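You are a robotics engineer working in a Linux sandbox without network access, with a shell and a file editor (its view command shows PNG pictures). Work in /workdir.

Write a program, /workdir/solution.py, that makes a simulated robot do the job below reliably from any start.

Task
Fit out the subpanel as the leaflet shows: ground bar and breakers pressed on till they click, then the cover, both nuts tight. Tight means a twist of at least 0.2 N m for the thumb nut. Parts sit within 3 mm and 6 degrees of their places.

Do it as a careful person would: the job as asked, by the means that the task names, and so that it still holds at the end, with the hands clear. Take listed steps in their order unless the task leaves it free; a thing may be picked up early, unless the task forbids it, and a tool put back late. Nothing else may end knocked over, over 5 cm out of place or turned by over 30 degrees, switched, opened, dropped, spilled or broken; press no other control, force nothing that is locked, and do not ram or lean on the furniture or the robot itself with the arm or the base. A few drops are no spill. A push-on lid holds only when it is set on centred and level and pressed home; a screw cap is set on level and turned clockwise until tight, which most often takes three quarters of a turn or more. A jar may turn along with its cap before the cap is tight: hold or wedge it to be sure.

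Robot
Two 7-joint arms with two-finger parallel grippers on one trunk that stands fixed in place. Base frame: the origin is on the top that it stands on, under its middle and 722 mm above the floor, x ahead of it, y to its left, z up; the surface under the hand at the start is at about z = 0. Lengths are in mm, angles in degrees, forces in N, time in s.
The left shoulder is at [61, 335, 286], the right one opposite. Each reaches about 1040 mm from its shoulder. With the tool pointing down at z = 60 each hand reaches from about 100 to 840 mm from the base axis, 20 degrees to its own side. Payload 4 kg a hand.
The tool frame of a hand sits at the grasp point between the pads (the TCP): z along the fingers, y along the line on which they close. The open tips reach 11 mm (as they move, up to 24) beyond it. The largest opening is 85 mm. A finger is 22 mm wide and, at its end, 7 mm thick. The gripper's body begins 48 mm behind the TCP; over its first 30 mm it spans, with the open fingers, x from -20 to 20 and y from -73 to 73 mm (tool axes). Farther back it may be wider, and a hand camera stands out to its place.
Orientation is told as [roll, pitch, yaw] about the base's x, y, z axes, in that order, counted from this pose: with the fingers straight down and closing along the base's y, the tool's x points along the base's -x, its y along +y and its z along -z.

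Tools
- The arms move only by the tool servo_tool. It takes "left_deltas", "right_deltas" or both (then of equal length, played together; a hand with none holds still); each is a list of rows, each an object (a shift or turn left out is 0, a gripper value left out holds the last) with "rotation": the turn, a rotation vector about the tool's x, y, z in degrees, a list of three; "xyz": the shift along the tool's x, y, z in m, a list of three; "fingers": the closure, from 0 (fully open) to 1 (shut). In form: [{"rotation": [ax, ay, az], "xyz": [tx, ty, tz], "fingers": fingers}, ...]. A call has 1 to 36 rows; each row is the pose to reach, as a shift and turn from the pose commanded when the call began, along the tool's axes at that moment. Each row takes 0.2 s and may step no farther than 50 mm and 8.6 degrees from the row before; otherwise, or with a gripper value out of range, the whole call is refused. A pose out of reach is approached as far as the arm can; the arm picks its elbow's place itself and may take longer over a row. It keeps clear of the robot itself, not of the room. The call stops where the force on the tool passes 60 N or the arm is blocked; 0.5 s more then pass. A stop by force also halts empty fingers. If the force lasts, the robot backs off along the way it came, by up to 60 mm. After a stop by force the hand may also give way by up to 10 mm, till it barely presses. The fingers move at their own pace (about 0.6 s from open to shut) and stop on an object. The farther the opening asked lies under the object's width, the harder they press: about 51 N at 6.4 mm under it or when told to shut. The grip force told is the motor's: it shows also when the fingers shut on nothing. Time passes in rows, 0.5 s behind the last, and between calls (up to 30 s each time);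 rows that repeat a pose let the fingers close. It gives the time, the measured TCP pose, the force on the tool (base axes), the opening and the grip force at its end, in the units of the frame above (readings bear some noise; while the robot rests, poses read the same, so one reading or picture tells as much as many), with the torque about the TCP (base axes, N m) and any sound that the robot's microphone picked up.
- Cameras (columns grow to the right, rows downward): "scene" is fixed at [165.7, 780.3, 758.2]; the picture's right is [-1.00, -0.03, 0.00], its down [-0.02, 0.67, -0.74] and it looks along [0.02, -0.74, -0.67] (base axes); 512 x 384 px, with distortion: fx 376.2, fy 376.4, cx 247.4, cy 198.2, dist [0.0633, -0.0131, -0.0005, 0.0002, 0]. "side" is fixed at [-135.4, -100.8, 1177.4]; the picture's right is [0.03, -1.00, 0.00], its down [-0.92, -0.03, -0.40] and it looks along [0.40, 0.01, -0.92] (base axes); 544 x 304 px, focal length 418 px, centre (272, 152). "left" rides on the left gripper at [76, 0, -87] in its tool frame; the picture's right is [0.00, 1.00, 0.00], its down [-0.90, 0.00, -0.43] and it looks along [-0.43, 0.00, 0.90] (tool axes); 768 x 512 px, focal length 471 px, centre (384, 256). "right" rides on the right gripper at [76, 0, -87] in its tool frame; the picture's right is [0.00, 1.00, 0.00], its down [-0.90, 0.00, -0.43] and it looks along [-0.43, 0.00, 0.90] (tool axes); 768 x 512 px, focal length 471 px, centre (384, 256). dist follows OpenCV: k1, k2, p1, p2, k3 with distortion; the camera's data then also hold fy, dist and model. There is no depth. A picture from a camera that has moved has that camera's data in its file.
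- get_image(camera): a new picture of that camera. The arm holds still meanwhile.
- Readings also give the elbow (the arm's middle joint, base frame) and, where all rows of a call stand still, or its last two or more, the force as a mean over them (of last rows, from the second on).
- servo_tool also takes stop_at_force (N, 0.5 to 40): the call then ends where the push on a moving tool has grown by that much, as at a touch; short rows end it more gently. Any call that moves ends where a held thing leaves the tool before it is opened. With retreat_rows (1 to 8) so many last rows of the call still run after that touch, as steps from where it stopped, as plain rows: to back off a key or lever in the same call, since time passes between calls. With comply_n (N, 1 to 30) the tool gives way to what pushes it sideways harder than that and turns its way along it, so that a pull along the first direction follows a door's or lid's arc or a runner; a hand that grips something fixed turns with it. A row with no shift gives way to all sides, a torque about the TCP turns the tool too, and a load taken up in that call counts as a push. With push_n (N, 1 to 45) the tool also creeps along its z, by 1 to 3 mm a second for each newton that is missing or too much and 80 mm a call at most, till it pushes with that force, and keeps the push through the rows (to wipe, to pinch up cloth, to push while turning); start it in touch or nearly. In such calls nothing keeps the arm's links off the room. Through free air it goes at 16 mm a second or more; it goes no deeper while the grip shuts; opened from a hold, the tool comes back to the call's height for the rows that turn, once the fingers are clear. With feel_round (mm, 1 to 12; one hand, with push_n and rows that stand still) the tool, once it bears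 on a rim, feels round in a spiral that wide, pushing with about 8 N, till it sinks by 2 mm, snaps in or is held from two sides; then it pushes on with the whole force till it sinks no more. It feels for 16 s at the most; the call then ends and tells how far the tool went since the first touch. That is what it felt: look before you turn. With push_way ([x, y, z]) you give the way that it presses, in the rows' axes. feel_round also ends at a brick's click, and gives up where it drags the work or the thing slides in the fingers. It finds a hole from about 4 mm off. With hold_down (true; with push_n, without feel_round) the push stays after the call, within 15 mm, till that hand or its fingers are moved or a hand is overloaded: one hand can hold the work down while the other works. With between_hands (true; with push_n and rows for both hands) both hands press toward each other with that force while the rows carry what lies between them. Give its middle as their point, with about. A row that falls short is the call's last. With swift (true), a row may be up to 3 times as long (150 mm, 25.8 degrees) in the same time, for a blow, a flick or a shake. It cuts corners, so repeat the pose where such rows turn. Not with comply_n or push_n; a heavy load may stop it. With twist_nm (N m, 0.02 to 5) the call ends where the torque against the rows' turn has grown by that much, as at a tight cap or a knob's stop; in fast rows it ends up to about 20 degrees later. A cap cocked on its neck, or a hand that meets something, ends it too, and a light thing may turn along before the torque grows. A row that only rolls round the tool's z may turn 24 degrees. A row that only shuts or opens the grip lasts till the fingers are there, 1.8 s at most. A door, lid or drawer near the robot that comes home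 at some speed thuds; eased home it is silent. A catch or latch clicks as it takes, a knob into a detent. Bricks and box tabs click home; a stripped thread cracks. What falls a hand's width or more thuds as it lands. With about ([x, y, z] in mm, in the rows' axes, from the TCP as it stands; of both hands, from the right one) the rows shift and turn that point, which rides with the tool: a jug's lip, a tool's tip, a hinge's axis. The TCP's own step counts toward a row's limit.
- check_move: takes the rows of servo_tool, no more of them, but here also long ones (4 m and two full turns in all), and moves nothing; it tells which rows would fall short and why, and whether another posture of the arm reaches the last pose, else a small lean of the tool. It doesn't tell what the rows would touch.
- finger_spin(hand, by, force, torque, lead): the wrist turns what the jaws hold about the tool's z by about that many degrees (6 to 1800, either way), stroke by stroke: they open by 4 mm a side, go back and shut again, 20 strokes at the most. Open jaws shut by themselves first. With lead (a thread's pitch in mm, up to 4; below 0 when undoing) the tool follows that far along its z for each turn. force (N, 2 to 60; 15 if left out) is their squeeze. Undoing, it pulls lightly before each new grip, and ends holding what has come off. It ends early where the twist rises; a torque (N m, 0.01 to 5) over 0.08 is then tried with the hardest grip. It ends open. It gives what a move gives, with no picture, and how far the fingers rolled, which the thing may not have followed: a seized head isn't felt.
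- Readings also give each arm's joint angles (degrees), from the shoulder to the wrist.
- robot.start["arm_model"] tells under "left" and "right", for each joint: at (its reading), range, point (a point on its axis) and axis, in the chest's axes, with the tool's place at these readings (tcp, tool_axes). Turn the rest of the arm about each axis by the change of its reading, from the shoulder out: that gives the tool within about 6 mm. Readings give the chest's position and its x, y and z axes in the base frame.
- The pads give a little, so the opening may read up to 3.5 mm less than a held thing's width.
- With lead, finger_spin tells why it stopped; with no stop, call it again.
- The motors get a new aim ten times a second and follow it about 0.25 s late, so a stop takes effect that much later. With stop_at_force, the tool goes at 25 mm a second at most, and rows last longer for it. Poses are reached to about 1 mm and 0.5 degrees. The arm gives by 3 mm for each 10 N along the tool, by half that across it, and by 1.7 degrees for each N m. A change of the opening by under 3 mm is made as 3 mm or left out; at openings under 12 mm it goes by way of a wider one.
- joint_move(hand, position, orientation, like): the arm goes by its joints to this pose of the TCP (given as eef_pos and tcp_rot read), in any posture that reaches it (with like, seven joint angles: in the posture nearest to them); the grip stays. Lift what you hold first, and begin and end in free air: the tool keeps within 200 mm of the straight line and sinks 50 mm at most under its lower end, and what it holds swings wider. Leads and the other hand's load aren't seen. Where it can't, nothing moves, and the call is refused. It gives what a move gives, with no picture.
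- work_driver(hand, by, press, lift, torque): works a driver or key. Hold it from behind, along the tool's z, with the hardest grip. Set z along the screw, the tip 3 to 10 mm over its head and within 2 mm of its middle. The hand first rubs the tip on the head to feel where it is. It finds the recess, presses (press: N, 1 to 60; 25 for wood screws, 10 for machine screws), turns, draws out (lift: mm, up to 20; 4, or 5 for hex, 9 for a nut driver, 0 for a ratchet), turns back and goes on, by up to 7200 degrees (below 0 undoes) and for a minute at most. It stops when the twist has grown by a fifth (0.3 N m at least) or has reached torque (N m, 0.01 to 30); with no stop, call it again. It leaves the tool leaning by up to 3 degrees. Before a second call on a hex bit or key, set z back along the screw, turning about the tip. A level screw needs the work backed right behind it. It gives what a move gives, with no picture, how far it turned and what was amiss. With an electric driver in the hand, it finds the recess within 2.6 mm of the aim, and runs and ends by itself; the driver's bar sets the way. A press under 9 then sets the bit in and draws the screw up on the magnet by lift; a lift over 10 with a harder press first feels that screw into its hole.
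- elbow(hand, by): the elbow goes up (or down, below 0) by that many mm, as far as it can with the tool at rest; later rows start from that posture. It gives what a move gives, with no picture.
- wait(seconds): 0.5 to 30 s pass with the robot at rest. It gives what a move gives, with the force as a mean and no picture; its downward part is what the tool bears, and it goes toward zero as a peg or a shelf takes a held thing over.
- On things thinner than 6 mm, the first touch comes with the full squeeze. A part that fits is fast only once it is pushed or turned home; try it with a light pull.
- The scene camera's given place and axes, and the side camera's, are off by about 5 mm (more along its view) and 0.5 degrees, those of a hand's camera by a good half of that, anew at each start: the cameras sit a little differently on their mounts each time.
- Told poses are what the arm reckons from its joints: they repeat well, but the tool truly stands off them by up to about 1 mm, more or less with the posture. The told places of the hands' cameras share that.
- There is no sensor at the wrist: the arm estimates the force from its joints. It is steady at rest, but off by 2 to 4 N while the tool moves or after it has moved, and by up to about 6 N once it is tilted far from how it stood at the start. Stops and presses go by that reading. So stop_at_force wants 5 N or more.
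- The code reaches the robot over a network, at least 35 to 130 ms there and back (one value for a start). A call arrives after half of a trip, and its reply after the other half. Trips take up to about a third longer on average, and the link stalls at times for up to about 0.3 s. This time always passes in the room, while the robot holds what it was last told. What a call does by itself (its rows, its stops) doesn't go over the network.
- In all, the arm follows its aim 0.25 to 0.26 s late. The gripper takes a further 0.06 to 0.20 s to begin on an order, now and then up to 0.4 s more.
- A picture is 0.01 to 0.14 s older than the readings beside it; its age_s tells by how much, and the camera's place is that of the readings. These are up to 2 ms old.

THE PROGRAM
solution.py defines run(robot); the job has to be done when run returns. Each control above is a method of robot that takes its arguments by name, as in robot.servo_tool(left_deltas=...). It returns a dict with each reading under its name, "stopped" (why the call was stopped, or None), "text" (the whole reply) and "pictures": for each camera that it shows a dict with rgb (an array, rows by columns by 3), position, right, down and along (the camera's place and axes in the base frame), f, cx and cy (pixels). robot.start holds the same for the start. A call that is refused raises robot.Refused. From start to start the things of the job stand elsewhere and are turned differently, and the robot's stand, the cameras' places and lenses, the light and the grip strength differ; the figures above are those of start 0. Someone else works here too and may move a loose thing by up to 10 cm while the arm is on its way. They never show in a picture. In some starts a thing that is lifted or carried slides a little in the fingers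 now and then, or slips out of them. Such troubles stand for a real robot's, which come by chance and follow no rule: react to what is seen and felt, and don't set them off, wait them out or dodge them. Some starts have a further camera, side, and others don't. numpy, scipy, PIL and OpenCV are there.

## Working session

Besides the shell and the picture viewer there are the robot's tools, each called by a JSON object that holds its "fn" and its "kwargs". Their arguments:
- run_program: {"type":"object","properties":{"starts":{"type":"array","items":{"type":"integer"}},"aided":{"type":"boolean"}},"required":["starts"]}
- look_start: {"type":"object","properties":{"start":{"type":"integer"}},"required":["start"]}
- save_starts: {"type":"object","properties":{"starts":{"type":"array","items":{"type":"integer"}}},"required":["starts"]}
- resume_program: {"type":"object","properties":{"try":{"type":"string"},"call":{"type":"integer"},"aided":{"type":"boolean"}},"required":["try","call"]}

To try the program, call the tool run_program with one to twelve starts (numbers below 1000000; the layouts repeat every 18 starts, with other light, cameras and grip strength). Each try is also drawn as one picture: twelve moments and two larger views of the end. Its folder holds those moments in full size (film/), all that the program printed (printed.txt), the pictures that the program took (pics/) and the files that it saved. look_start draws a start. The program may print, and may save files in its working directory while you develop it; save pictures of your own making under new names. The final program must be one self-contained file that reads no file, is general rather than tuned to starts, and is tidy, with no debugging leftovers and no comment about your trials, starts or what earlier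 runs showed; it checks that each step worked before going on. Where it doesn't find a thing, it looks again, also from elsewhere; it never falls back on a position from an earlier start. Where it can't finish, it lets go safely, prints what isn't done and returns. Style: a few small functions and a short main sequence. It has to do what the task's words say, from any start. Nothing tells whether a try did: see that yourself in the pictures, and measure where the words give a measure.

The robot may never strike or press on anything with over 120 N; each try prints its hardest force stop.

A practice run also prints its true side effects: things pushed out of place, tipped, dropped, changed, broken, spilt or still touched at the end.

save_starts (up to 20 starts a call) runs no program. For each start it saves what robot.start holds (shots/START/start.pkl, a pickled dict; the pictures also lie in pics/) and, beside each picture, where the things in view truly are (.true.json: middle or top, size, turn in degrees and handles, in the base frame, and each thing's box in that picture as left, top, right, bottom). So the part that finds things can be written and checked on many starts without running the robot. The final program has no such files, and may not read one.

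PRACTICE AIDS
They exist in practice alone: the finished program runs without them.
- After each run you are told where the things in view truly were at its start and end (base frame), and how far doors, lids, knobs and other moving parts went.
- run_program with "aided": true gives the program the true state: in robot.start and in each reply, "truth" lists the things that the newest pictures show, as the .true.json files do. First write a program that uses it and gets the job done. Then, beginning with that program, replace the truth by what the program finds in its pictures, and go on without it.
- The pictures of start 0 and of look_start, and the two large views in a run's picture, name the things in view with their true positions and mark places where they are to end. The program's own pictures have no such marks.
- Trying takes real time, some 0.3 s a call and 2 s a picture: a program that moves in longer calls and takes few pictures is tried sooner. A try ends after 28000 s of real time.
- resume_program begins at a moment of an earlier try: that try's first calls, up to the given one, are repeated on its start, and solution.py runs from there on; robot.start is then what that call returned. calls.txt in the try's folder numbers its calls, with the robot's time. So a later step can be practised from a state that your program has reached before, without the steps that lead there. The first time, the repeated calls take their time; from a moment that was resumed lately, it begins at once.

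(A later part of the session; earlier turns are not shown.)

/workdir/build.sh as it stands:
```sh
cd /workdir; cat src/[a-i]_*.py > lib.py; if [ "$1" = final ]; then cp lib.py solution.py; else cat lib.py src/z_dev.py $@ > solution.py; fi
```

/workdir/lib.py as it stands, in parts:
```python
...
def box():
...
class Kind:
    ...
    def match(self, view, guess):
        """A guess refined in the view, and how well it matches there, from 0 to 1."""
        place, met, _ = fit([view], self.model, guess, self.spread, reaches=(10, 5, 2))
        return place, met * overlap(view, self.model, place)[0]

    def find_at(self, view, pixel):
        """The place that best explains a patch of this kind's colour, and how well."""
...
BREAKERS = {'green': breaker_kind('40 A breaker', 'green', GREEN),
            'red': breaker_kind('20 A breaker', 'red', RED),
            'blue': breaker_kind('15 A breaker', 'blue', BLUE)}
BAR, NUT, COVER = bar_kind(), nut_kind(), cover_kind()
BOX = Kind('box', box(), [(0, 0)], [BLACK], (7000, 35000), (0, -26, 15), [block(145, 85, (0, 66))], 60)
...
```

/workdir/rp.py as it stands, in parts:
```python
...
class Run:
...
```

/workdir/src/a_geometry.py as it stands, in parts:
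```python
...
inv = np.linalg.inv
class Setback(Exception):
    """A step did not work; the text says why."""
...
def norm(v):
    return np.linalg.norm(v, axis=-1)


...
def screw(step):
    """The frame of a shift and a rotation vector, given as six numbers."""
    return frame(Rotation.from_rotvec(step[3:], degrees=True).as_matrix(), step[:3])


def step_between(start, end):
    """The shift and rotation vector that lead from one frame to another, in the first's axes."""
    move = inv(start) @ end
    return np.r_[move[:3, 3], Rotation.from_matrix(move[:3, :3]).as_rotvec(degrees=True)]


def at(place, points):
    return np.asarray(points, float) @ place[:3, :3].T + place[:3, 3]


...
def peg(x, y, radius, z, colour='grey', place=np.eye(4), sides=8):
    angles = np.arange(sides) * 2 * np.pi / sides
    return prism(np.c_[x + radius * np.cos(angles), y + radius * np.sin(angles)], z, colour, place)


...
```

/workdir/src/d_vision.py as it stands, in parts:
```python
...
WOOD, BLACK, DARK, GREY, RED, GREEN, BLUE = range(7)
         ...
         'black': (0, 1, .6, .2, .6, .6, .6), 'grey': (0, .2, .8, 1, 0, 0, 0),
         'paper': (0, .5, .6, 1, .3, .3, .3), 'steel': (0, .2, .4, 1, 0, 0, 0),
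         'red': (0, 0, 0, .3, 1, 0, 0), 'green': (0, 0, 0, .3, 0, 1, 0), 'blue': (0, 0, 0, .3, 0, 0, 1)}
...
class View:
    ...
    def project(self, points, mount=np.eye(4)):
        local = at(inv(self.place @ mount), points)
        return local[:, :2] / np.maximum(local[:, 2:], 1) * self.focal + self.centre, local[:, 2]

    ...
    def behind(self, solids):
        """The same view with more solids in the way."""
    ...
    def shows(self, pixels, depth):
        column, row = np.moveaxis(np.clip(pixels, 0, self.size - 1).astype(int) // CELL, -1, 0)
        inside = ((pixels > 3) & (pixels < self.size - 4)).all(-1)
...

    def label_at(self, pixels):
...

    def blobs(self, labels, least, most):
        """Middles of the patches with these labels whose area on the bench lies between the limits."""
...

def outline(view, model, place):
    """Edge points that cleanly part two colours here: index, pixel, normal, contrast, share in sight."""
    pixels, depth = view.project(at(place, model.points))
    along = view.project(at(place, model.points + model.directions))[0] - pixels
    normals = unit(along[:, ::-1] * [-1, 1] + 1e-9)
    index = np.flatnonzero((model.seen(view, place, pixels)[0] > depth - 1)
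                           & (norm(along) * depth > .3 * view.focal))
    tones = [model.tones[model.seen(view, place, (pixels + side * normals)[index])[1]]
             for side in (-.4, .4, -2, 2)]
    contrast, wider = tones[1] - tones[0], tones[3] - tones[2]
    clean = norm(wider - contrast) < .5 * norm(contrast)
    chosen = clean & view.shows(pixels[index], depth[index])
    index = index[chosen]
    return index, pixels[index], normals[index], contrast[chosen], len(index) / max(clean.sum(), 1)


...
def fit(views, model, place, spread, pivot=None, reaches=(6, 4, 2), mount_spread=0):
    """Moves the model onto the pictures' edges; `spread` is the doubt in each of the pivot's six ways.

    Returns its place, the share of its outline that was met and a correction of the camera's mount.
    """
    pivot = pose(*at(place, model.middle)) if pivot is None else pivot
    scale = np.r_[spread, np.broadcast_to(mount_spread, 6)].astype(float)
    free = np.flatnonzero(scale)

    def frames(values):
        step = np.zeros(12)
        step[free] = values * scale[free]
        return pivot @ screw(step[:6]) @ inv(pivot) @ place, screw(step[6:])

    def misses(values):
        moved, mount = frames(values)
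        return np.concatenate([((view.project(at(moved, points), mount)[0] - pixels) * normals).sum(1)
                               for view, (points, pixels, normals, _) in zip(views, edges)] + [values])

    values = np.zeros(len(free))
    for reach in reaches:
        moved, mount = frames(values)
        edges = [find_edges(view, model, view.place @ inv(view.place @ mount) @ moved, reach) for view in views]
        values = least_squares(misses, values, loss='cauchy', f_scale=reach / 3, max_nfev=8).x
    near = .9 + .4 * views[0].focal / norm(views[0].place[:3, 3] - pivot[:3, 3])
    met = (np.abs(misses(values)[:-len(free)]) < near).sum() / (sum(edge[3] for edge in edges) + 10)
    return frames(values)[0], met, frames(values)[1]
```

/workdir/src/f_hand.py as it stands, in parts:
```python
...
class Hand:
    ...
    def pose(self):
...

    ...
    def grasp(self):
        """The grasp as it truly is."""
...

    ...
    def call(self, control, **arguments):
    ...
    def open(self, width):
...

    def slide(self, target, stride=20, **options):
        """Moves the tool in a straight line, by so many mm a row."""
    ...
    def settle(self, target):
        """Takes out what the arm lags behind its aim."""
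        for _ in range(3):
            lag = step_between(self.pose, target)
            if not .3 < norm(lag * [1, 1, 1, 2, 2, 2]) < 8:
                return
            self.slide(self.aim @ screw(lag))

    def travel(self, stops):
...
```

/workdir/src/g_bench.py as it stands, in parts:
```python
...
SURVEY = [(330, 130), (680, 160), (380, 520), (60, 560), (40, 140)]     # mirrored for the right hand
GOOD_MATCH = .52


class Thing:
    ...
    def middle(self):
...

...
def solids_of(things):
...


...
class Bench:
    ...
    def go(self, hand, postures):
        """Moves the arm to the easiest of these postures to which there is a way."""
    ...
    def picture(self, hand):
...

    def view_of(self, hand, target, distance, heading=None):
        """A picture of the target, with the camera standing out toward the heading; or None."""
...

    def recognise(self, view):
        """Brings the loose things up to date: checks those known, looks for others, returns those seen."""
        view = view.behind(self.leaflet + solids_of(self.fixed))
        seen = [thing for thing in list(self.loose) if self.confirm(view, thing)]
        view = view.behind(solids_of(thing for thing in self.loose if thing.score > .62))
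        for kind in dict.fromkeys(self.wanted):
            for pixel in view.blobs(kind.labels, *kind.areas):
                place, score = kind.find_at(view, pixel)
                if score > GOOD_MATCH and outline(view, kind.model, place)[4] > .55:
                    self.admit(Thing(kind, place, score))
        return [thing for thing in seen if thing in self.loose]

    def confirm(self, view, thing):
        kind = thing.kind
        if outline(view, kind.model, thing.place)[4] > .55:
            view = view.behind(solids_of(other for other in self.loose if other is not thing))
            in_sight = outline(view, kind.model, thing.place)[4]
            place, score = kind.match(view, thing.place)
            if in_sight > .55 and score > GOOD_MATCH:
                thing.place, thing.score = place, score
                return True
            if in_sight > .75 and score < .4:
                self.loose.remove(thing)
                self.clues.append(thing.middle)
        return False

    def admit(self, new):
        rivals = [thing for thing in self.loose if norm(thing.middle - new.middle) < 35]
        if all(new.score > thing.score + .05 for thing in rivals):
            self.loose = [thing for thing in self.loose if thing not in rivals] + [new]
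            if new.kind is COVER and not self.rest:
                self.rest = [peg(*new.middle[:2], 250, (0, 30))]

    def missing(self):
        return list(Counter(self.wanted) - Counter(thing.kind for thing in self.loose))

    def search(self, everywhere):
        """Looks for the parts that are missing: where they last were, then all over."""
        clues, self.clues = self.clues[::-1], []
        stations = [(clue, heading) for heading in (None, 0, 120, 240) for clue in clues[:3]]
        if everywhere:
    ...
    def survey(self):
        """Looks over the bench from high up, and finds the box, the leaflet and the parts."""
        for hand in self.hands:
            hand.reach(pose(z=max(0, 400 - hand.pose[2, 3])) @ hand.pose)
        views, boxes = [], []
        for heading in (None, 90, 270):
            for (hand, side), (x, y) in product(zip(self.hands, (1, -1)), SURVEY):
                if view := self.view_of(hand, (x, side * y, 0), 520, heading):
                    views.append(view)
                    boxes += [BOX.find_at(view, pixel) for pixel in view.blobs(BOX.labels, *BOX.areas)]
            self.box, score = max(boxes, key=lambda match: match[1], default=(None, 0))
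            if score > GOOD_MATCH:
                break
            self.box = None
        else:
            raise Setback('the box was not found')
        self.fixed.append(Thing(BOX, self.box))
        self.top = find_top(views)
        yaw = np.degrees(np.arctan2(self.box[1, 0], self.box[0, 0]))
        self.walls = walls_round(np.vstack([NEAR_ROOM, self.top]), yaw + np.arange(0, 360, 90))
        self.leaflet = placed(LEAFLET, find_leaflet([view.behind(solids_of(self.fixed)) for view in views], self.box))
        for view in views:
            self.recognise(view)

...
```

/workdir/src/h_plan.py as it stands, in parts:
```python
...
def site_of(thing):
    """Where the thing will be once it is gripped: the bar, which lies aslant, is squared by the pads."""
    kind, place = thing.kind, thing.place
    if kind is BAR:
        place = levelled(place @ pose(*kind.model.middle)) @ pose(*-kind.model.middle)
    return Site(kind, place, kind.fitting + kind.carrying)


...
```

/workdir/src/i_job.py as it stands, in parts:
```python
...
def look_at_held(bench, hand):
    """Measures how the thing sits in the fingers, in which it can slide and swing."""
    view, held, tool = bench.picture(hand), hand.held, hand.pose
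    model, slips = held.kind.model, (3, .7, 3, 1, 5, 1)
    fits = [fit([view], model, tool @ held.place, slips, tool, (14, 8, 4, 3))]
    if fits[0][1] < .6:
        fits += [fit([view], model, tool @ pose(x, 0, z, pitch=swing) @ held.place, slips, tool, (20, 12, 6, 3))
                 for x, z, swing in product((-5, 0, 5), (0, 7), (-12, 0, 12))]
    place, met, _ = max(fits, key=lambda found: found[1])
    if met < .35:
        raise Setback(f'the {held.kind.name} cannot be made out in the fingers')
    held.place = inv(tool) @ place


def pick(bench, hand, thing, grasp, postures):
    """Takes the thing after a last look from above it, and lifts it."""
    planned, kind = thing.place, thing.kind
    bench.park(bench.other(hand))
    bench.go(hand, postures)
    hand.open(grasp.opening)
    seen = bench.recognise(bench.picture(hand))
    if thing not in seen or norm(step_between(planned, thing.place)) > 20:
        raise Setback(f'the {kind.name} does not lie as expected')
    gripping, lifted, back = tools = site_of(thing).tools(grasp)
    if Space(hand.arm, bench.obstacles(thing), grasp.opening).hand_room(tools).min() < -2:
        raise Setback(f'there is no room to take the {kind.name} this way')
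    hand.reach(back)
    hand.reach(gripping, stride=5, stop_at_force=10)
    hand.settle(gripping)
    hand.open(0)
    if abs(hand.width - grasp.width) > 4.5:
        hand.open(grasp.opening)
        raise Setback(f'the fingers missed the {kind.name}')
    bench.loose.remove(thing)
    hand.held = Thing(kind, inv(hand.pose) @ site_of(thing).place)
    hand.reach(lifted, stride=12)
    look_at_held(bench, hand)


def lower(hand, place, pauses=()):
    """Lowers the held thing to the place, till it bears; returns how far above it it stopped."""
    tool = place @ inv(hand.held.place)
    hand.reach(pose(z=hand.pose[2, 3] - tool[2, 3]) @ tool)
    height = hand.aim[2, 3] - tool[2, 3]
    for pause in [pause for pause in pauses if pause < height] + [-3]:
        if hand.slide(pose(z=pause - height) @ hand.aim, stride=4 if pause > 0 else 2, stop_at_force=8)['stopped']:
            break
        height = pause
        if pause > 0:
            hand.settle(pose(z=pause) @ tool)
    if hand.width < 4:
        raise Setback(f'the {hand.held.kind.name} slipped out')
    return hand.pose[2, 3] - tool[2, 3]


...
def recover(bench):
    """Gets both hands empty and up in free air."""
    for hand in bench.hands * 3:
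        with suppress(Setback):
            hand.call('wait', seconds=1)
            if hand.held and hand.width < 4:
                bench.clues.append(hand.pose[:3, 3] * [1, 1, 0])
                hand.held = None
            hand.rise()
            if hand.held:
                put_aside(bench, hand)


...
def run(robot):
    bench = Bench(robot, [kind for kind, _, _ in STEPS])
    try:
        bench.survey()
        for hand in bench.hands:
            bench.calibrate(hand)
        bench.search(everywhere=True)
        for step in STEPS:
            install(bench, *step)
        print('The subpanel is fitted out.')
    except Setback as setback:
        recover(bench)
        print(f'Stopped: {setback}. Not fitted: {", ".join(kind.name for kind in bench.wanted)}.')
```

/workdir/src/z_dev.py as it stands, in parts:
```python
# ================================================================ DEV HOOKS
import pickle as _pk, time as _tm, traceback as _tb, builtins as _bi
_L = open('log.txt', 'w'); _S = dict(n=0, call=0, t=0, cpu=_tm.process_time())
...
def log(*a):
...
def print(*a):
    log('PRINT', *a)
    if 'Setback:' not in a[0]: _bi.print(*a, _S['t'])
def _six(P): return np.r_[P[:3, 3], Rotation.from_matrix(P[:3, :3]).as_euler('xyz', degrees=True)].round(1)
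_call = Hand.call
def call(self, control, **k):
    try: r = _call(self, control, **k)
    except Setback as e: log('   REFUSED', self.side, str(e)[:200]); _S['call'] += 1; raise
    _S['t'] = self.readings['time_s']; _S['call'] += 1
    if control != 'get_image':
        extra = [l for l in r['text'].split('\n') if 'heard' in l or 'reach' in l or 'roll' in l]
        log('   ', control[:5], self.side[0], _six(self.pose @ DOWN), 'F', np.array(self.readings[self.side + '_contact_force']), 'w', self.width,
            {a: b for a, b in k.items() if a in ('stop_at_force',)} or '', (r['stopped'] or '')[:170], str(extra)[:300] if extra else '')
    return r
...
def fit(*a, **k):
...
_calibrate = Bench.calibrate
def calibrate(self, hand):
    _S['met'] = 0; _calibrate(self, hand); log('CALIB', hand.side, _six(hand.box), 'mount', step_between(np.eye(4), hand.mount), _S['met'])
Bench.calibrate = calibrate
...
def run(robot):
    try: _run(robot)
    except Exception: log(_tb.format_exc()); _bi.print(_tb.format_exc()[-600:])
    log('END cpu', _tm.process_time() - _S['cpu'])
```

View /workdir/v/m.png

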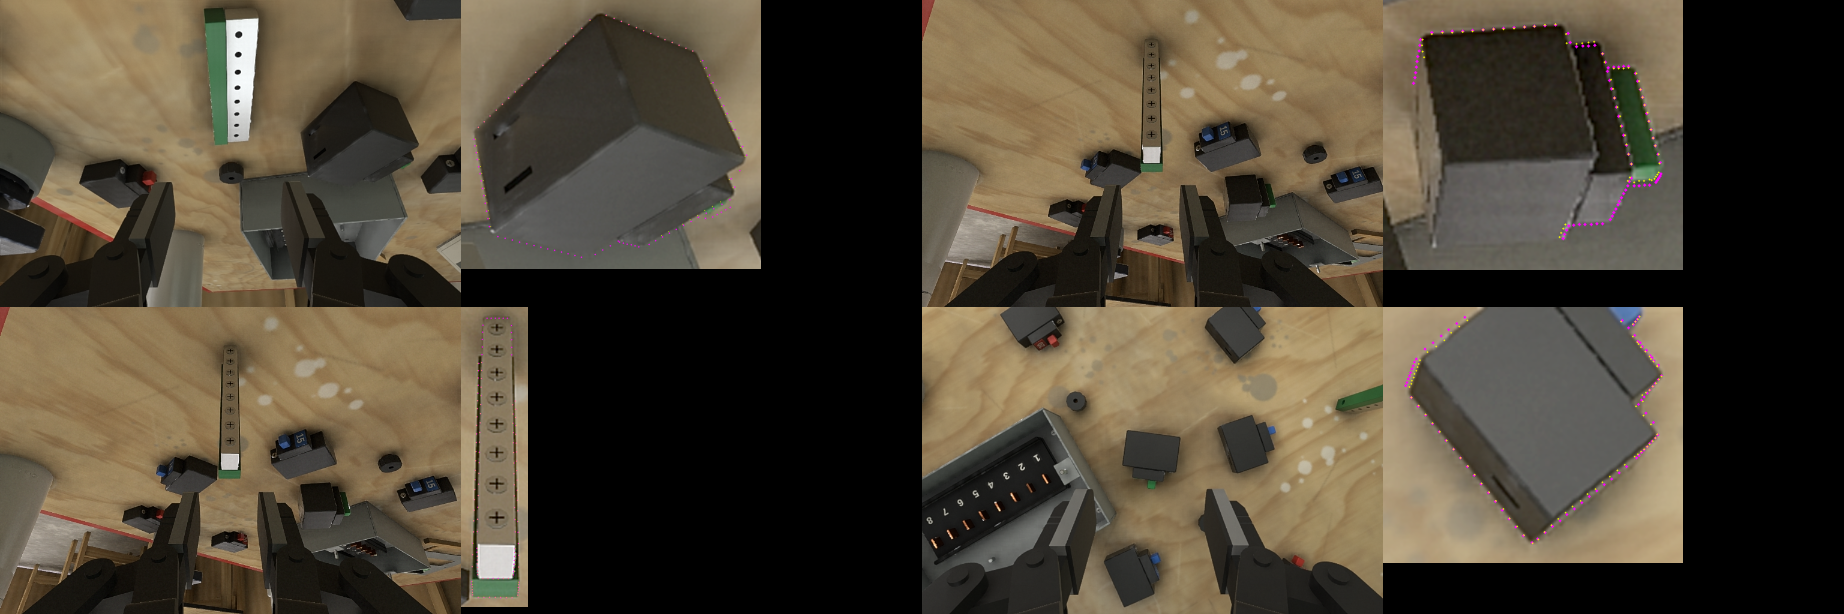

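```bash
cd /workdir && cp -r src src_v1
python - <<'E'
import re
def sub(f,a,b):
    s=open(f).read(); assert s.count(a)==1,(f,a,s.count(a)); open(f,'w').write(s.replace(a,b))
d='src/d_vision.py'
sub(d,"'steel': (0, .2, .4, 1, 0, 0, 0)","'steel': (.8, .5, .7, 1, 0, 0, 0)")
sub(d,"""        return np.concatenate([((view.project(at(moved, points), mount)[0] - pixels) * normals).sum(1)
                               for view, (points, pixels, normals, _) in zip(views, edges)] + [values])
""","""        return np.concatenate([((view.project(at(moved, points), mount)[0] - pixels) * normals).sum(1)
                               for view, (points, pixels, normals, _) in zip(views, edges)])

    def costs(values, soft):
        scaled = misses(values) / soft
        return np.r_[soft * np.sign(scaled) * np.sqrt(np.log1p(scaled ** 2)), values]
""")
sub(d,"values = least_squares(misses, values, loss='cauchy', f_scale=reach / 3, max_nfev=8).x",
 "values = least_squares(costs, values, args=[reach / 3], max_nfev=8).x")
sub(d,"np.abs(misses(values)[:-len(free)]) < near","np.abs(misses(values)) < near")
sub(d,'''def outline(view, model, place):''','''def bare(view, model, place):
    """Whether the picture shows the bench where the model's solid colours should be."""
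    corners = view.project(at(place, model.corners))[0]
    pixels = np.array(list(product(*np.linspace(corners.min(0), corners.max(0), 30).T)))
    depth, solid = model.seen(view, place, pixels)
    inside = (solid >= 0) & (model.colours[solid] != 'steel')
    wood = view.shows(pixels, depth) & (view.label_at(pixels) == WOOD)
    return wood[inside].sum() > .45 * inside.sum()


def outline(view, model, place):''')
g='src/g_bench.py'
s=open(g).read()
a=s.index("    def recognise(self, view):"); b=s.index("    def missing(self):")
s=s[:a]+'''    def recognise(self, view):
        """Brings the loose things up to date: checks those known, looks for others, returns those seen."""
        view = view.behind(self.leaflet + solids_of(self.fixed))
        seen = [thing for thing in list(self.loose) if self.confirm(view, thing)]
        view = view.behind(solids_of(thing for thing in seen if thing.score > SURE_MATCH))
        for kind in dict.fromkeys(self.wanted):
            for pixel in view.blobs(kind.labels, *kind.areas):
                place, score = kind.find_at(view, pixel)
                if score > GOOD_MATCH and outline(view, kind.model, place)[4] > .55:
                    seen.append(self.admit(Thing(kind, place, score), seen))
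        return [thing for thing in self.loose if thing in seen]

    def confirm(self, view, thing):
        """Refines a known thing's place if the view shows it; forgets it if the view shows bare bench."""
        kind = thing.kind
        if outline(view, kind.model, thing.place)[4] > .3:
            view = view.behind(solids_of(other for other in self.loose if other is not thing))
            if outline(view, kind.model, thing.place)[4] > .55:
                place, score = kind.match(view, thing.place)
                if score > FAIR_MATCH:
                    thing.place, thing.score = place, score
                    return True
            if bare(view, kind.model, thing.place):
                self.lose(thing)
        return False

    def lose(self, thing):
        self.loose.remove(thing)
        self.clues.append(thing.middle)

    def admit(self, new, seen):
        """Takes in a thing just found, unless a better match lies there; returns it as it is kept."""
        rivals = [thing for thing in self.loose if norm(thing.middle - new.middle) < 35]
        if any(new.score < min(thing.score, 1 if thing in seen else SURE_MATCH) + .05 for thing in rivals):
            return None
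        kept = next((thing for thing in rivals if thing.kind is new.kind), new)
        kept.place, kept.score = new.place, new.score
        self.loose = [thing for thing in self.loose if thing not in rivals] + [kept]
        if new.kind is COVER and not self.rest:
            self.rest = [peg(*new.middle[:2], 250, (0, 30))]
        return kept

'''+s[b:]
s=s.replace("GOOD_MATCH = .52\n","ROUND_BOX = [((100, 30), 400, 90), ((-90, -30), 250, 180), ((-100, 30), 400, 270), ((90, -30), 250, 0)]\nFAIR_MATCH, GOOD_MATCH, SURE_MATCH = .42, .52, .62\n")
a=s.index("        for view in views:\n            self.recognise(view)")
s=s[:a]+'''        views = [view for hand in self.hands for view in self.calibrate(hand)] + views
        for view in views[::-1]:
            self.recognise(view)

    def calibrate(self, hand):
        """Measures the camera's mount and the box together, from pictures all round the box."""
        views = []
        for swing in (0, 45, 90):
            for (x, y), distance, heading in ROUND_BOX:
                if view := self.view_of(hand, at(self.box, (x, y, 30)), distance + swing / 2, heading + swing):
                    views.append(view)
            if len(views) > 2:
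                hand.box, met, mount = fit([view.behind(self.leaflet) for view in views], BOX.model, self.box,
                                           (5, 5, .3, .05, .05, 1), None, (16, 10, 6, 4, 2, 2), (3, 3, 3, .3, .3, .3))
                if met > SURE_MATCH:
                    hand.mount = mount
                    self.box = self.fixed[0].place = hand.box
                    return views
        raise Setback(f'the {hand.side} camera could not measure the box')
'''
open(g,'w').write(s)
j='src/i_job.py'
sub(j,"""    bench.go(hand, postures)
    hand.open(grasp.opening)
    seen = bench.recognise(bench.picture(hand))
    if thing not in seen or norm(step_between(planned, thing.place)) > 20:
""","""    hand.open(grasp.opening)
    bench.go(hand, postures)
    if thing not in bench.recognise(bench.picture(hand)) and thing in bench.loose:
        view = bench.view_of(hand, thing.middle, 330)
        if view and thing not in bench.recognise(view) and thing in bench.loose:
            bench.lose(thing)
        bench.go(hand, postures)
    if thing not in bench.loose or norm(step_between(planned, thing.place)) > 20:
""")
sub(j,"    hand.settle(gripping)\n","")
sub(j,"hand.held = Thing(kind, inv(hand.pose) @ site_of(thing).place)","hand.held = Thing(kind, inv(hand.pose) @ thing.place)")
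sub(j,"(3, .7, 3, 1, 5, 1)","(3, 1, 3, 2, 5, 2)")
sub(j,"""    for hand in bench.hands * 3:
        with suppress(Setback):
            hand.call('wait', seconds=1)
            if hand.held and hand.width < 4:
""","""    for hand in bench.hands * 3:
        with suppress(Setback):
            if hand.held and hand.width < 4:
""")
sub(j,"""        for hand in bench.hands:
            bench.calibrate(hand)
""","")
h='src/h_plan.py'
sub(h,'"""Where the thing will be once it is gripped: the bar, which lies aslant, is squared by the pads."""','"""The site of a loose thing; the bar, which lies aslant, is taken as if it lay level."""')
f='src/f_hand.py'
sub(f,'''        """Takes out what the arm lags behind its aim."""
        for _ in range(3):
            lag = step_between(self.pose, target)
            if not .3 < norm(lag * [1, 1, 1, 2, 2, 2]) < 8:
                return
            self.slide(self.aim @ screw(lag))
''','''        """Takes out what the held thing lags sideways behind the place aimed at."""
        for _ in range(4):
            lag = (target - self.pose @ self.held.place)[:2, 3]
            if not .3 < norm(lag) < 5:
                return
            self.slide(pose(*.8 * lag) @ self.aim)
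''')
sub(j,"hand.settle(pose(z=pause) @ tool)","hand.settle(place)")
z='src/z_dev.py'
sub(z,"import pickle as _pk,","import warnings as _w; _w.simplefilter('ignore')\nimport os as _os, pickle as _pk,")
sub(z,"_S['met'] = 0; _calibrate(self, hand); log('CALIB', hand.side, _six(hand.box), 'mount', step_between(np.eye(4), hand.mount), _S['met'])","_S['met'] = 0; r = _calibrate(self, hand); log('CALIB', hand.side, _six(hand.box), 'mount', step_between(np.eye(4), hand.mount), _S['met'], len(r)); return r")
sub(z,"    if 'Setback:' not in a[0]: _bi.print(*a, _S['t'])\n","""    if 'Setback:' not in a[0]: _bi.print(*a, _S['t'])
    else:
        _S['sb'] = _S.get('sb', 0) + 1
        if _S['sb'] >= MAX_SETBACKS: raise _Abort('setbacks')
class _Abort(Exception): pass
MAX_SETBACKS, MAX_TIME = 8, 2200
try: START = int(_os.getcwd().split('start')[-1].split('_')[0])
except ValueError: START = 0
""")
sub(z,"    _S['t'] = self.readings['time_s']; _S['call'] += 1\n","    _S['t'] = self.readings['time_s']; _S['call'] += 1\n    if _S['t'] > MAX_TIME: raise _Abort('time')\n")
sub(z,"    except Exception: log(","    except _Abort as e: log('ABORT', str(e)); _bi.print('abort', e)\n    except Exception: log(")
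E
cat > src/y_modes.py <<'E'

# dev: which steps are tried, by start number
_mode = START // 18 % 4
MAX_TIME = 1100
_install = install
def install(bench, kind, seats, fasten):
    skip = {0: False, 1: kind is BAR, 2: kind not in (COVER, NUT), 3: kind in (BAR, BREAKERS['green'])}[_mode]
    if not skip: _install(bench, kind, seats, fasten)
E
sh build.sh src/y_modes.py && python -W ignore -c "
from rp import *
r=Run('011_start3')
for n in (19,23,25,28,22):
    v=r.view(n); b=r.bench; old=list(b.loose); s=b.recognise(v); print(n,[(t.kind.name[:4],round(t.score,2)) for t in s],[t.kind.name for t in old if t not in b.loose],[t.kind.name for t in b.loose if t not in old])
"; cat t7.py; cat t2.py
```

```text
19 [('grou', np.float64(0.82)), ('thum', np.float64(0.74)), ('20 A', np.float64(0.64))] [] []
23 [('15 A', np.float64(0.64)), ('15 A', np.float64(0.65)), ('thum', np.float64(0.85)), ('20 A', np.float64(0.69)), ('15 A', np.float64(0.76)), ('grou', np.float64(0.58))] [] []
25 [('15 A', np.float64(0.63)), ('15 A', np.float64(0.65)), ('thum', np.float64(0.84)), ('20 A', np.float64(0.68)), ('15 A', np.float64(0.74)), ('grou', np.float64(0.58)), ('40 A', np.float64(0.42))] [] []
28 [('15 A', np.float64(0.65)), ('15 A', np.float64(0.63)), ('thum', np.float64(0.84)), ('20 A', np.float64(0.69)), ('15 A', np.float64(0.72)), ('grou', np.float64(0.61))] [] []
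22 [('15 A', np.float64(0.56)), ('15 A', np.float64(0.84)), ('thum', np.float64(0.84)), ('20 A', np.float64(0.71)), ('15 A', np.float64(0.72)), ('40 A', np.float64(0.86))] [] ['40 A breaker']
# planner test on surveyed layouts
import os; os.environ['OMP_NUM_THREADS']=os.environ['OPENBLAS_NUM_THREADS']='1'
from data import *
from lib import *
import lib,time,sys
def steps():
    S=[(BAR,[pose(0,50,2.5),pose(0,50,2.5,180)])]
    S+=[(BREAKERS[c],[pose(np.mean(slot_span(s)),-26,16)]) for s,c in SLOT_COLOURS.items()]
    return S+[(COVER,[pose(z=66)])]+[(NUT,[pose(x*STUD_X,0,68)]) for x in(-1,1)]
def surveyed(s):
    f=f'/tmp/sv{s}.pkl'; b=Bench(FakeRobot(s),[k for k,_ in steps()]); K={k.name:k for k in b.wanted}
    if not os.path.exists(f):
        V=load(s); t=time.time(); it=iter(V)
        b.view_of=lambda *a: next(it,None)
        for h in b.hands: h.reach=lambda *a:0
        b.survey(); print(s,'survey',round(time.time()-t),'missing',[k.name for k in b.missing()],len(b.loose))
        T=truth(s); nm={**{v.name:k for k,v in BREAKERS.items()},'ground bar':'bar','thumb nut':'nut','cover':'cover'}
        print('   ',*[f"{nm[t.kind.name]} {t.score:.2f} {min(norm((t.middle-u[1])*[1,1,t.kind is not COVER]) for u in T if u[0]==nm[t.kind.name]):.0f};" for t in b.loose])
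        pickle.dump((b.box,b.leaflet,b.top,b.walls,b.rest,[(t.kind.name,t.place) for t in b.loose]),open(f,'wb'))
    b.box,b.leaflet,b.top,b.walls,b.rest,L=pickle.load(open(f,'rb')); b.loose=[Thing(K[n],P) for n,P in L]; b.fixed=[Thing(BOX,b.box)]; b.floor=55
    return b
if __name__=='__main__':
  for s in map(int,sys.argv[1:]): surveyed(s); sys.stdout.flush()
import os; os.environ['OMP_NUM_THREADS']=os.environ['OPENBLAS_NUM_THREADS']='1'
from data import *
from lib import *
import time,sys
K=dict(BREAKERS,bar=BAR,nut=NUT,cover=COVER,box=BOX); out=[]
for s in map(int,sys.argv[2:]):
    T=truth(s); t0=time.time()
    for vi,v in enumerate(load(s)):
        for n,k in K.items():
            for px in v.blobs(k.labels,*k.areas):
                P,q=k.find_at(v,px)
                if P is None: continue
                c=at(P,k.model.middle); d=min([(norm(c[:2]-t[1][:2]),c[2]-t[1][2]) for t in T if t[0]==n],default=(0,0))
                out.append((s,vi,n,c,d,q,overlap(v,k.model,P)[0],outline(v,k.model,P)[4],P))
    print(s,time.time()-t0,flush=True)
pickle.dump(out,open(sys.argv[1],'wb'))
```

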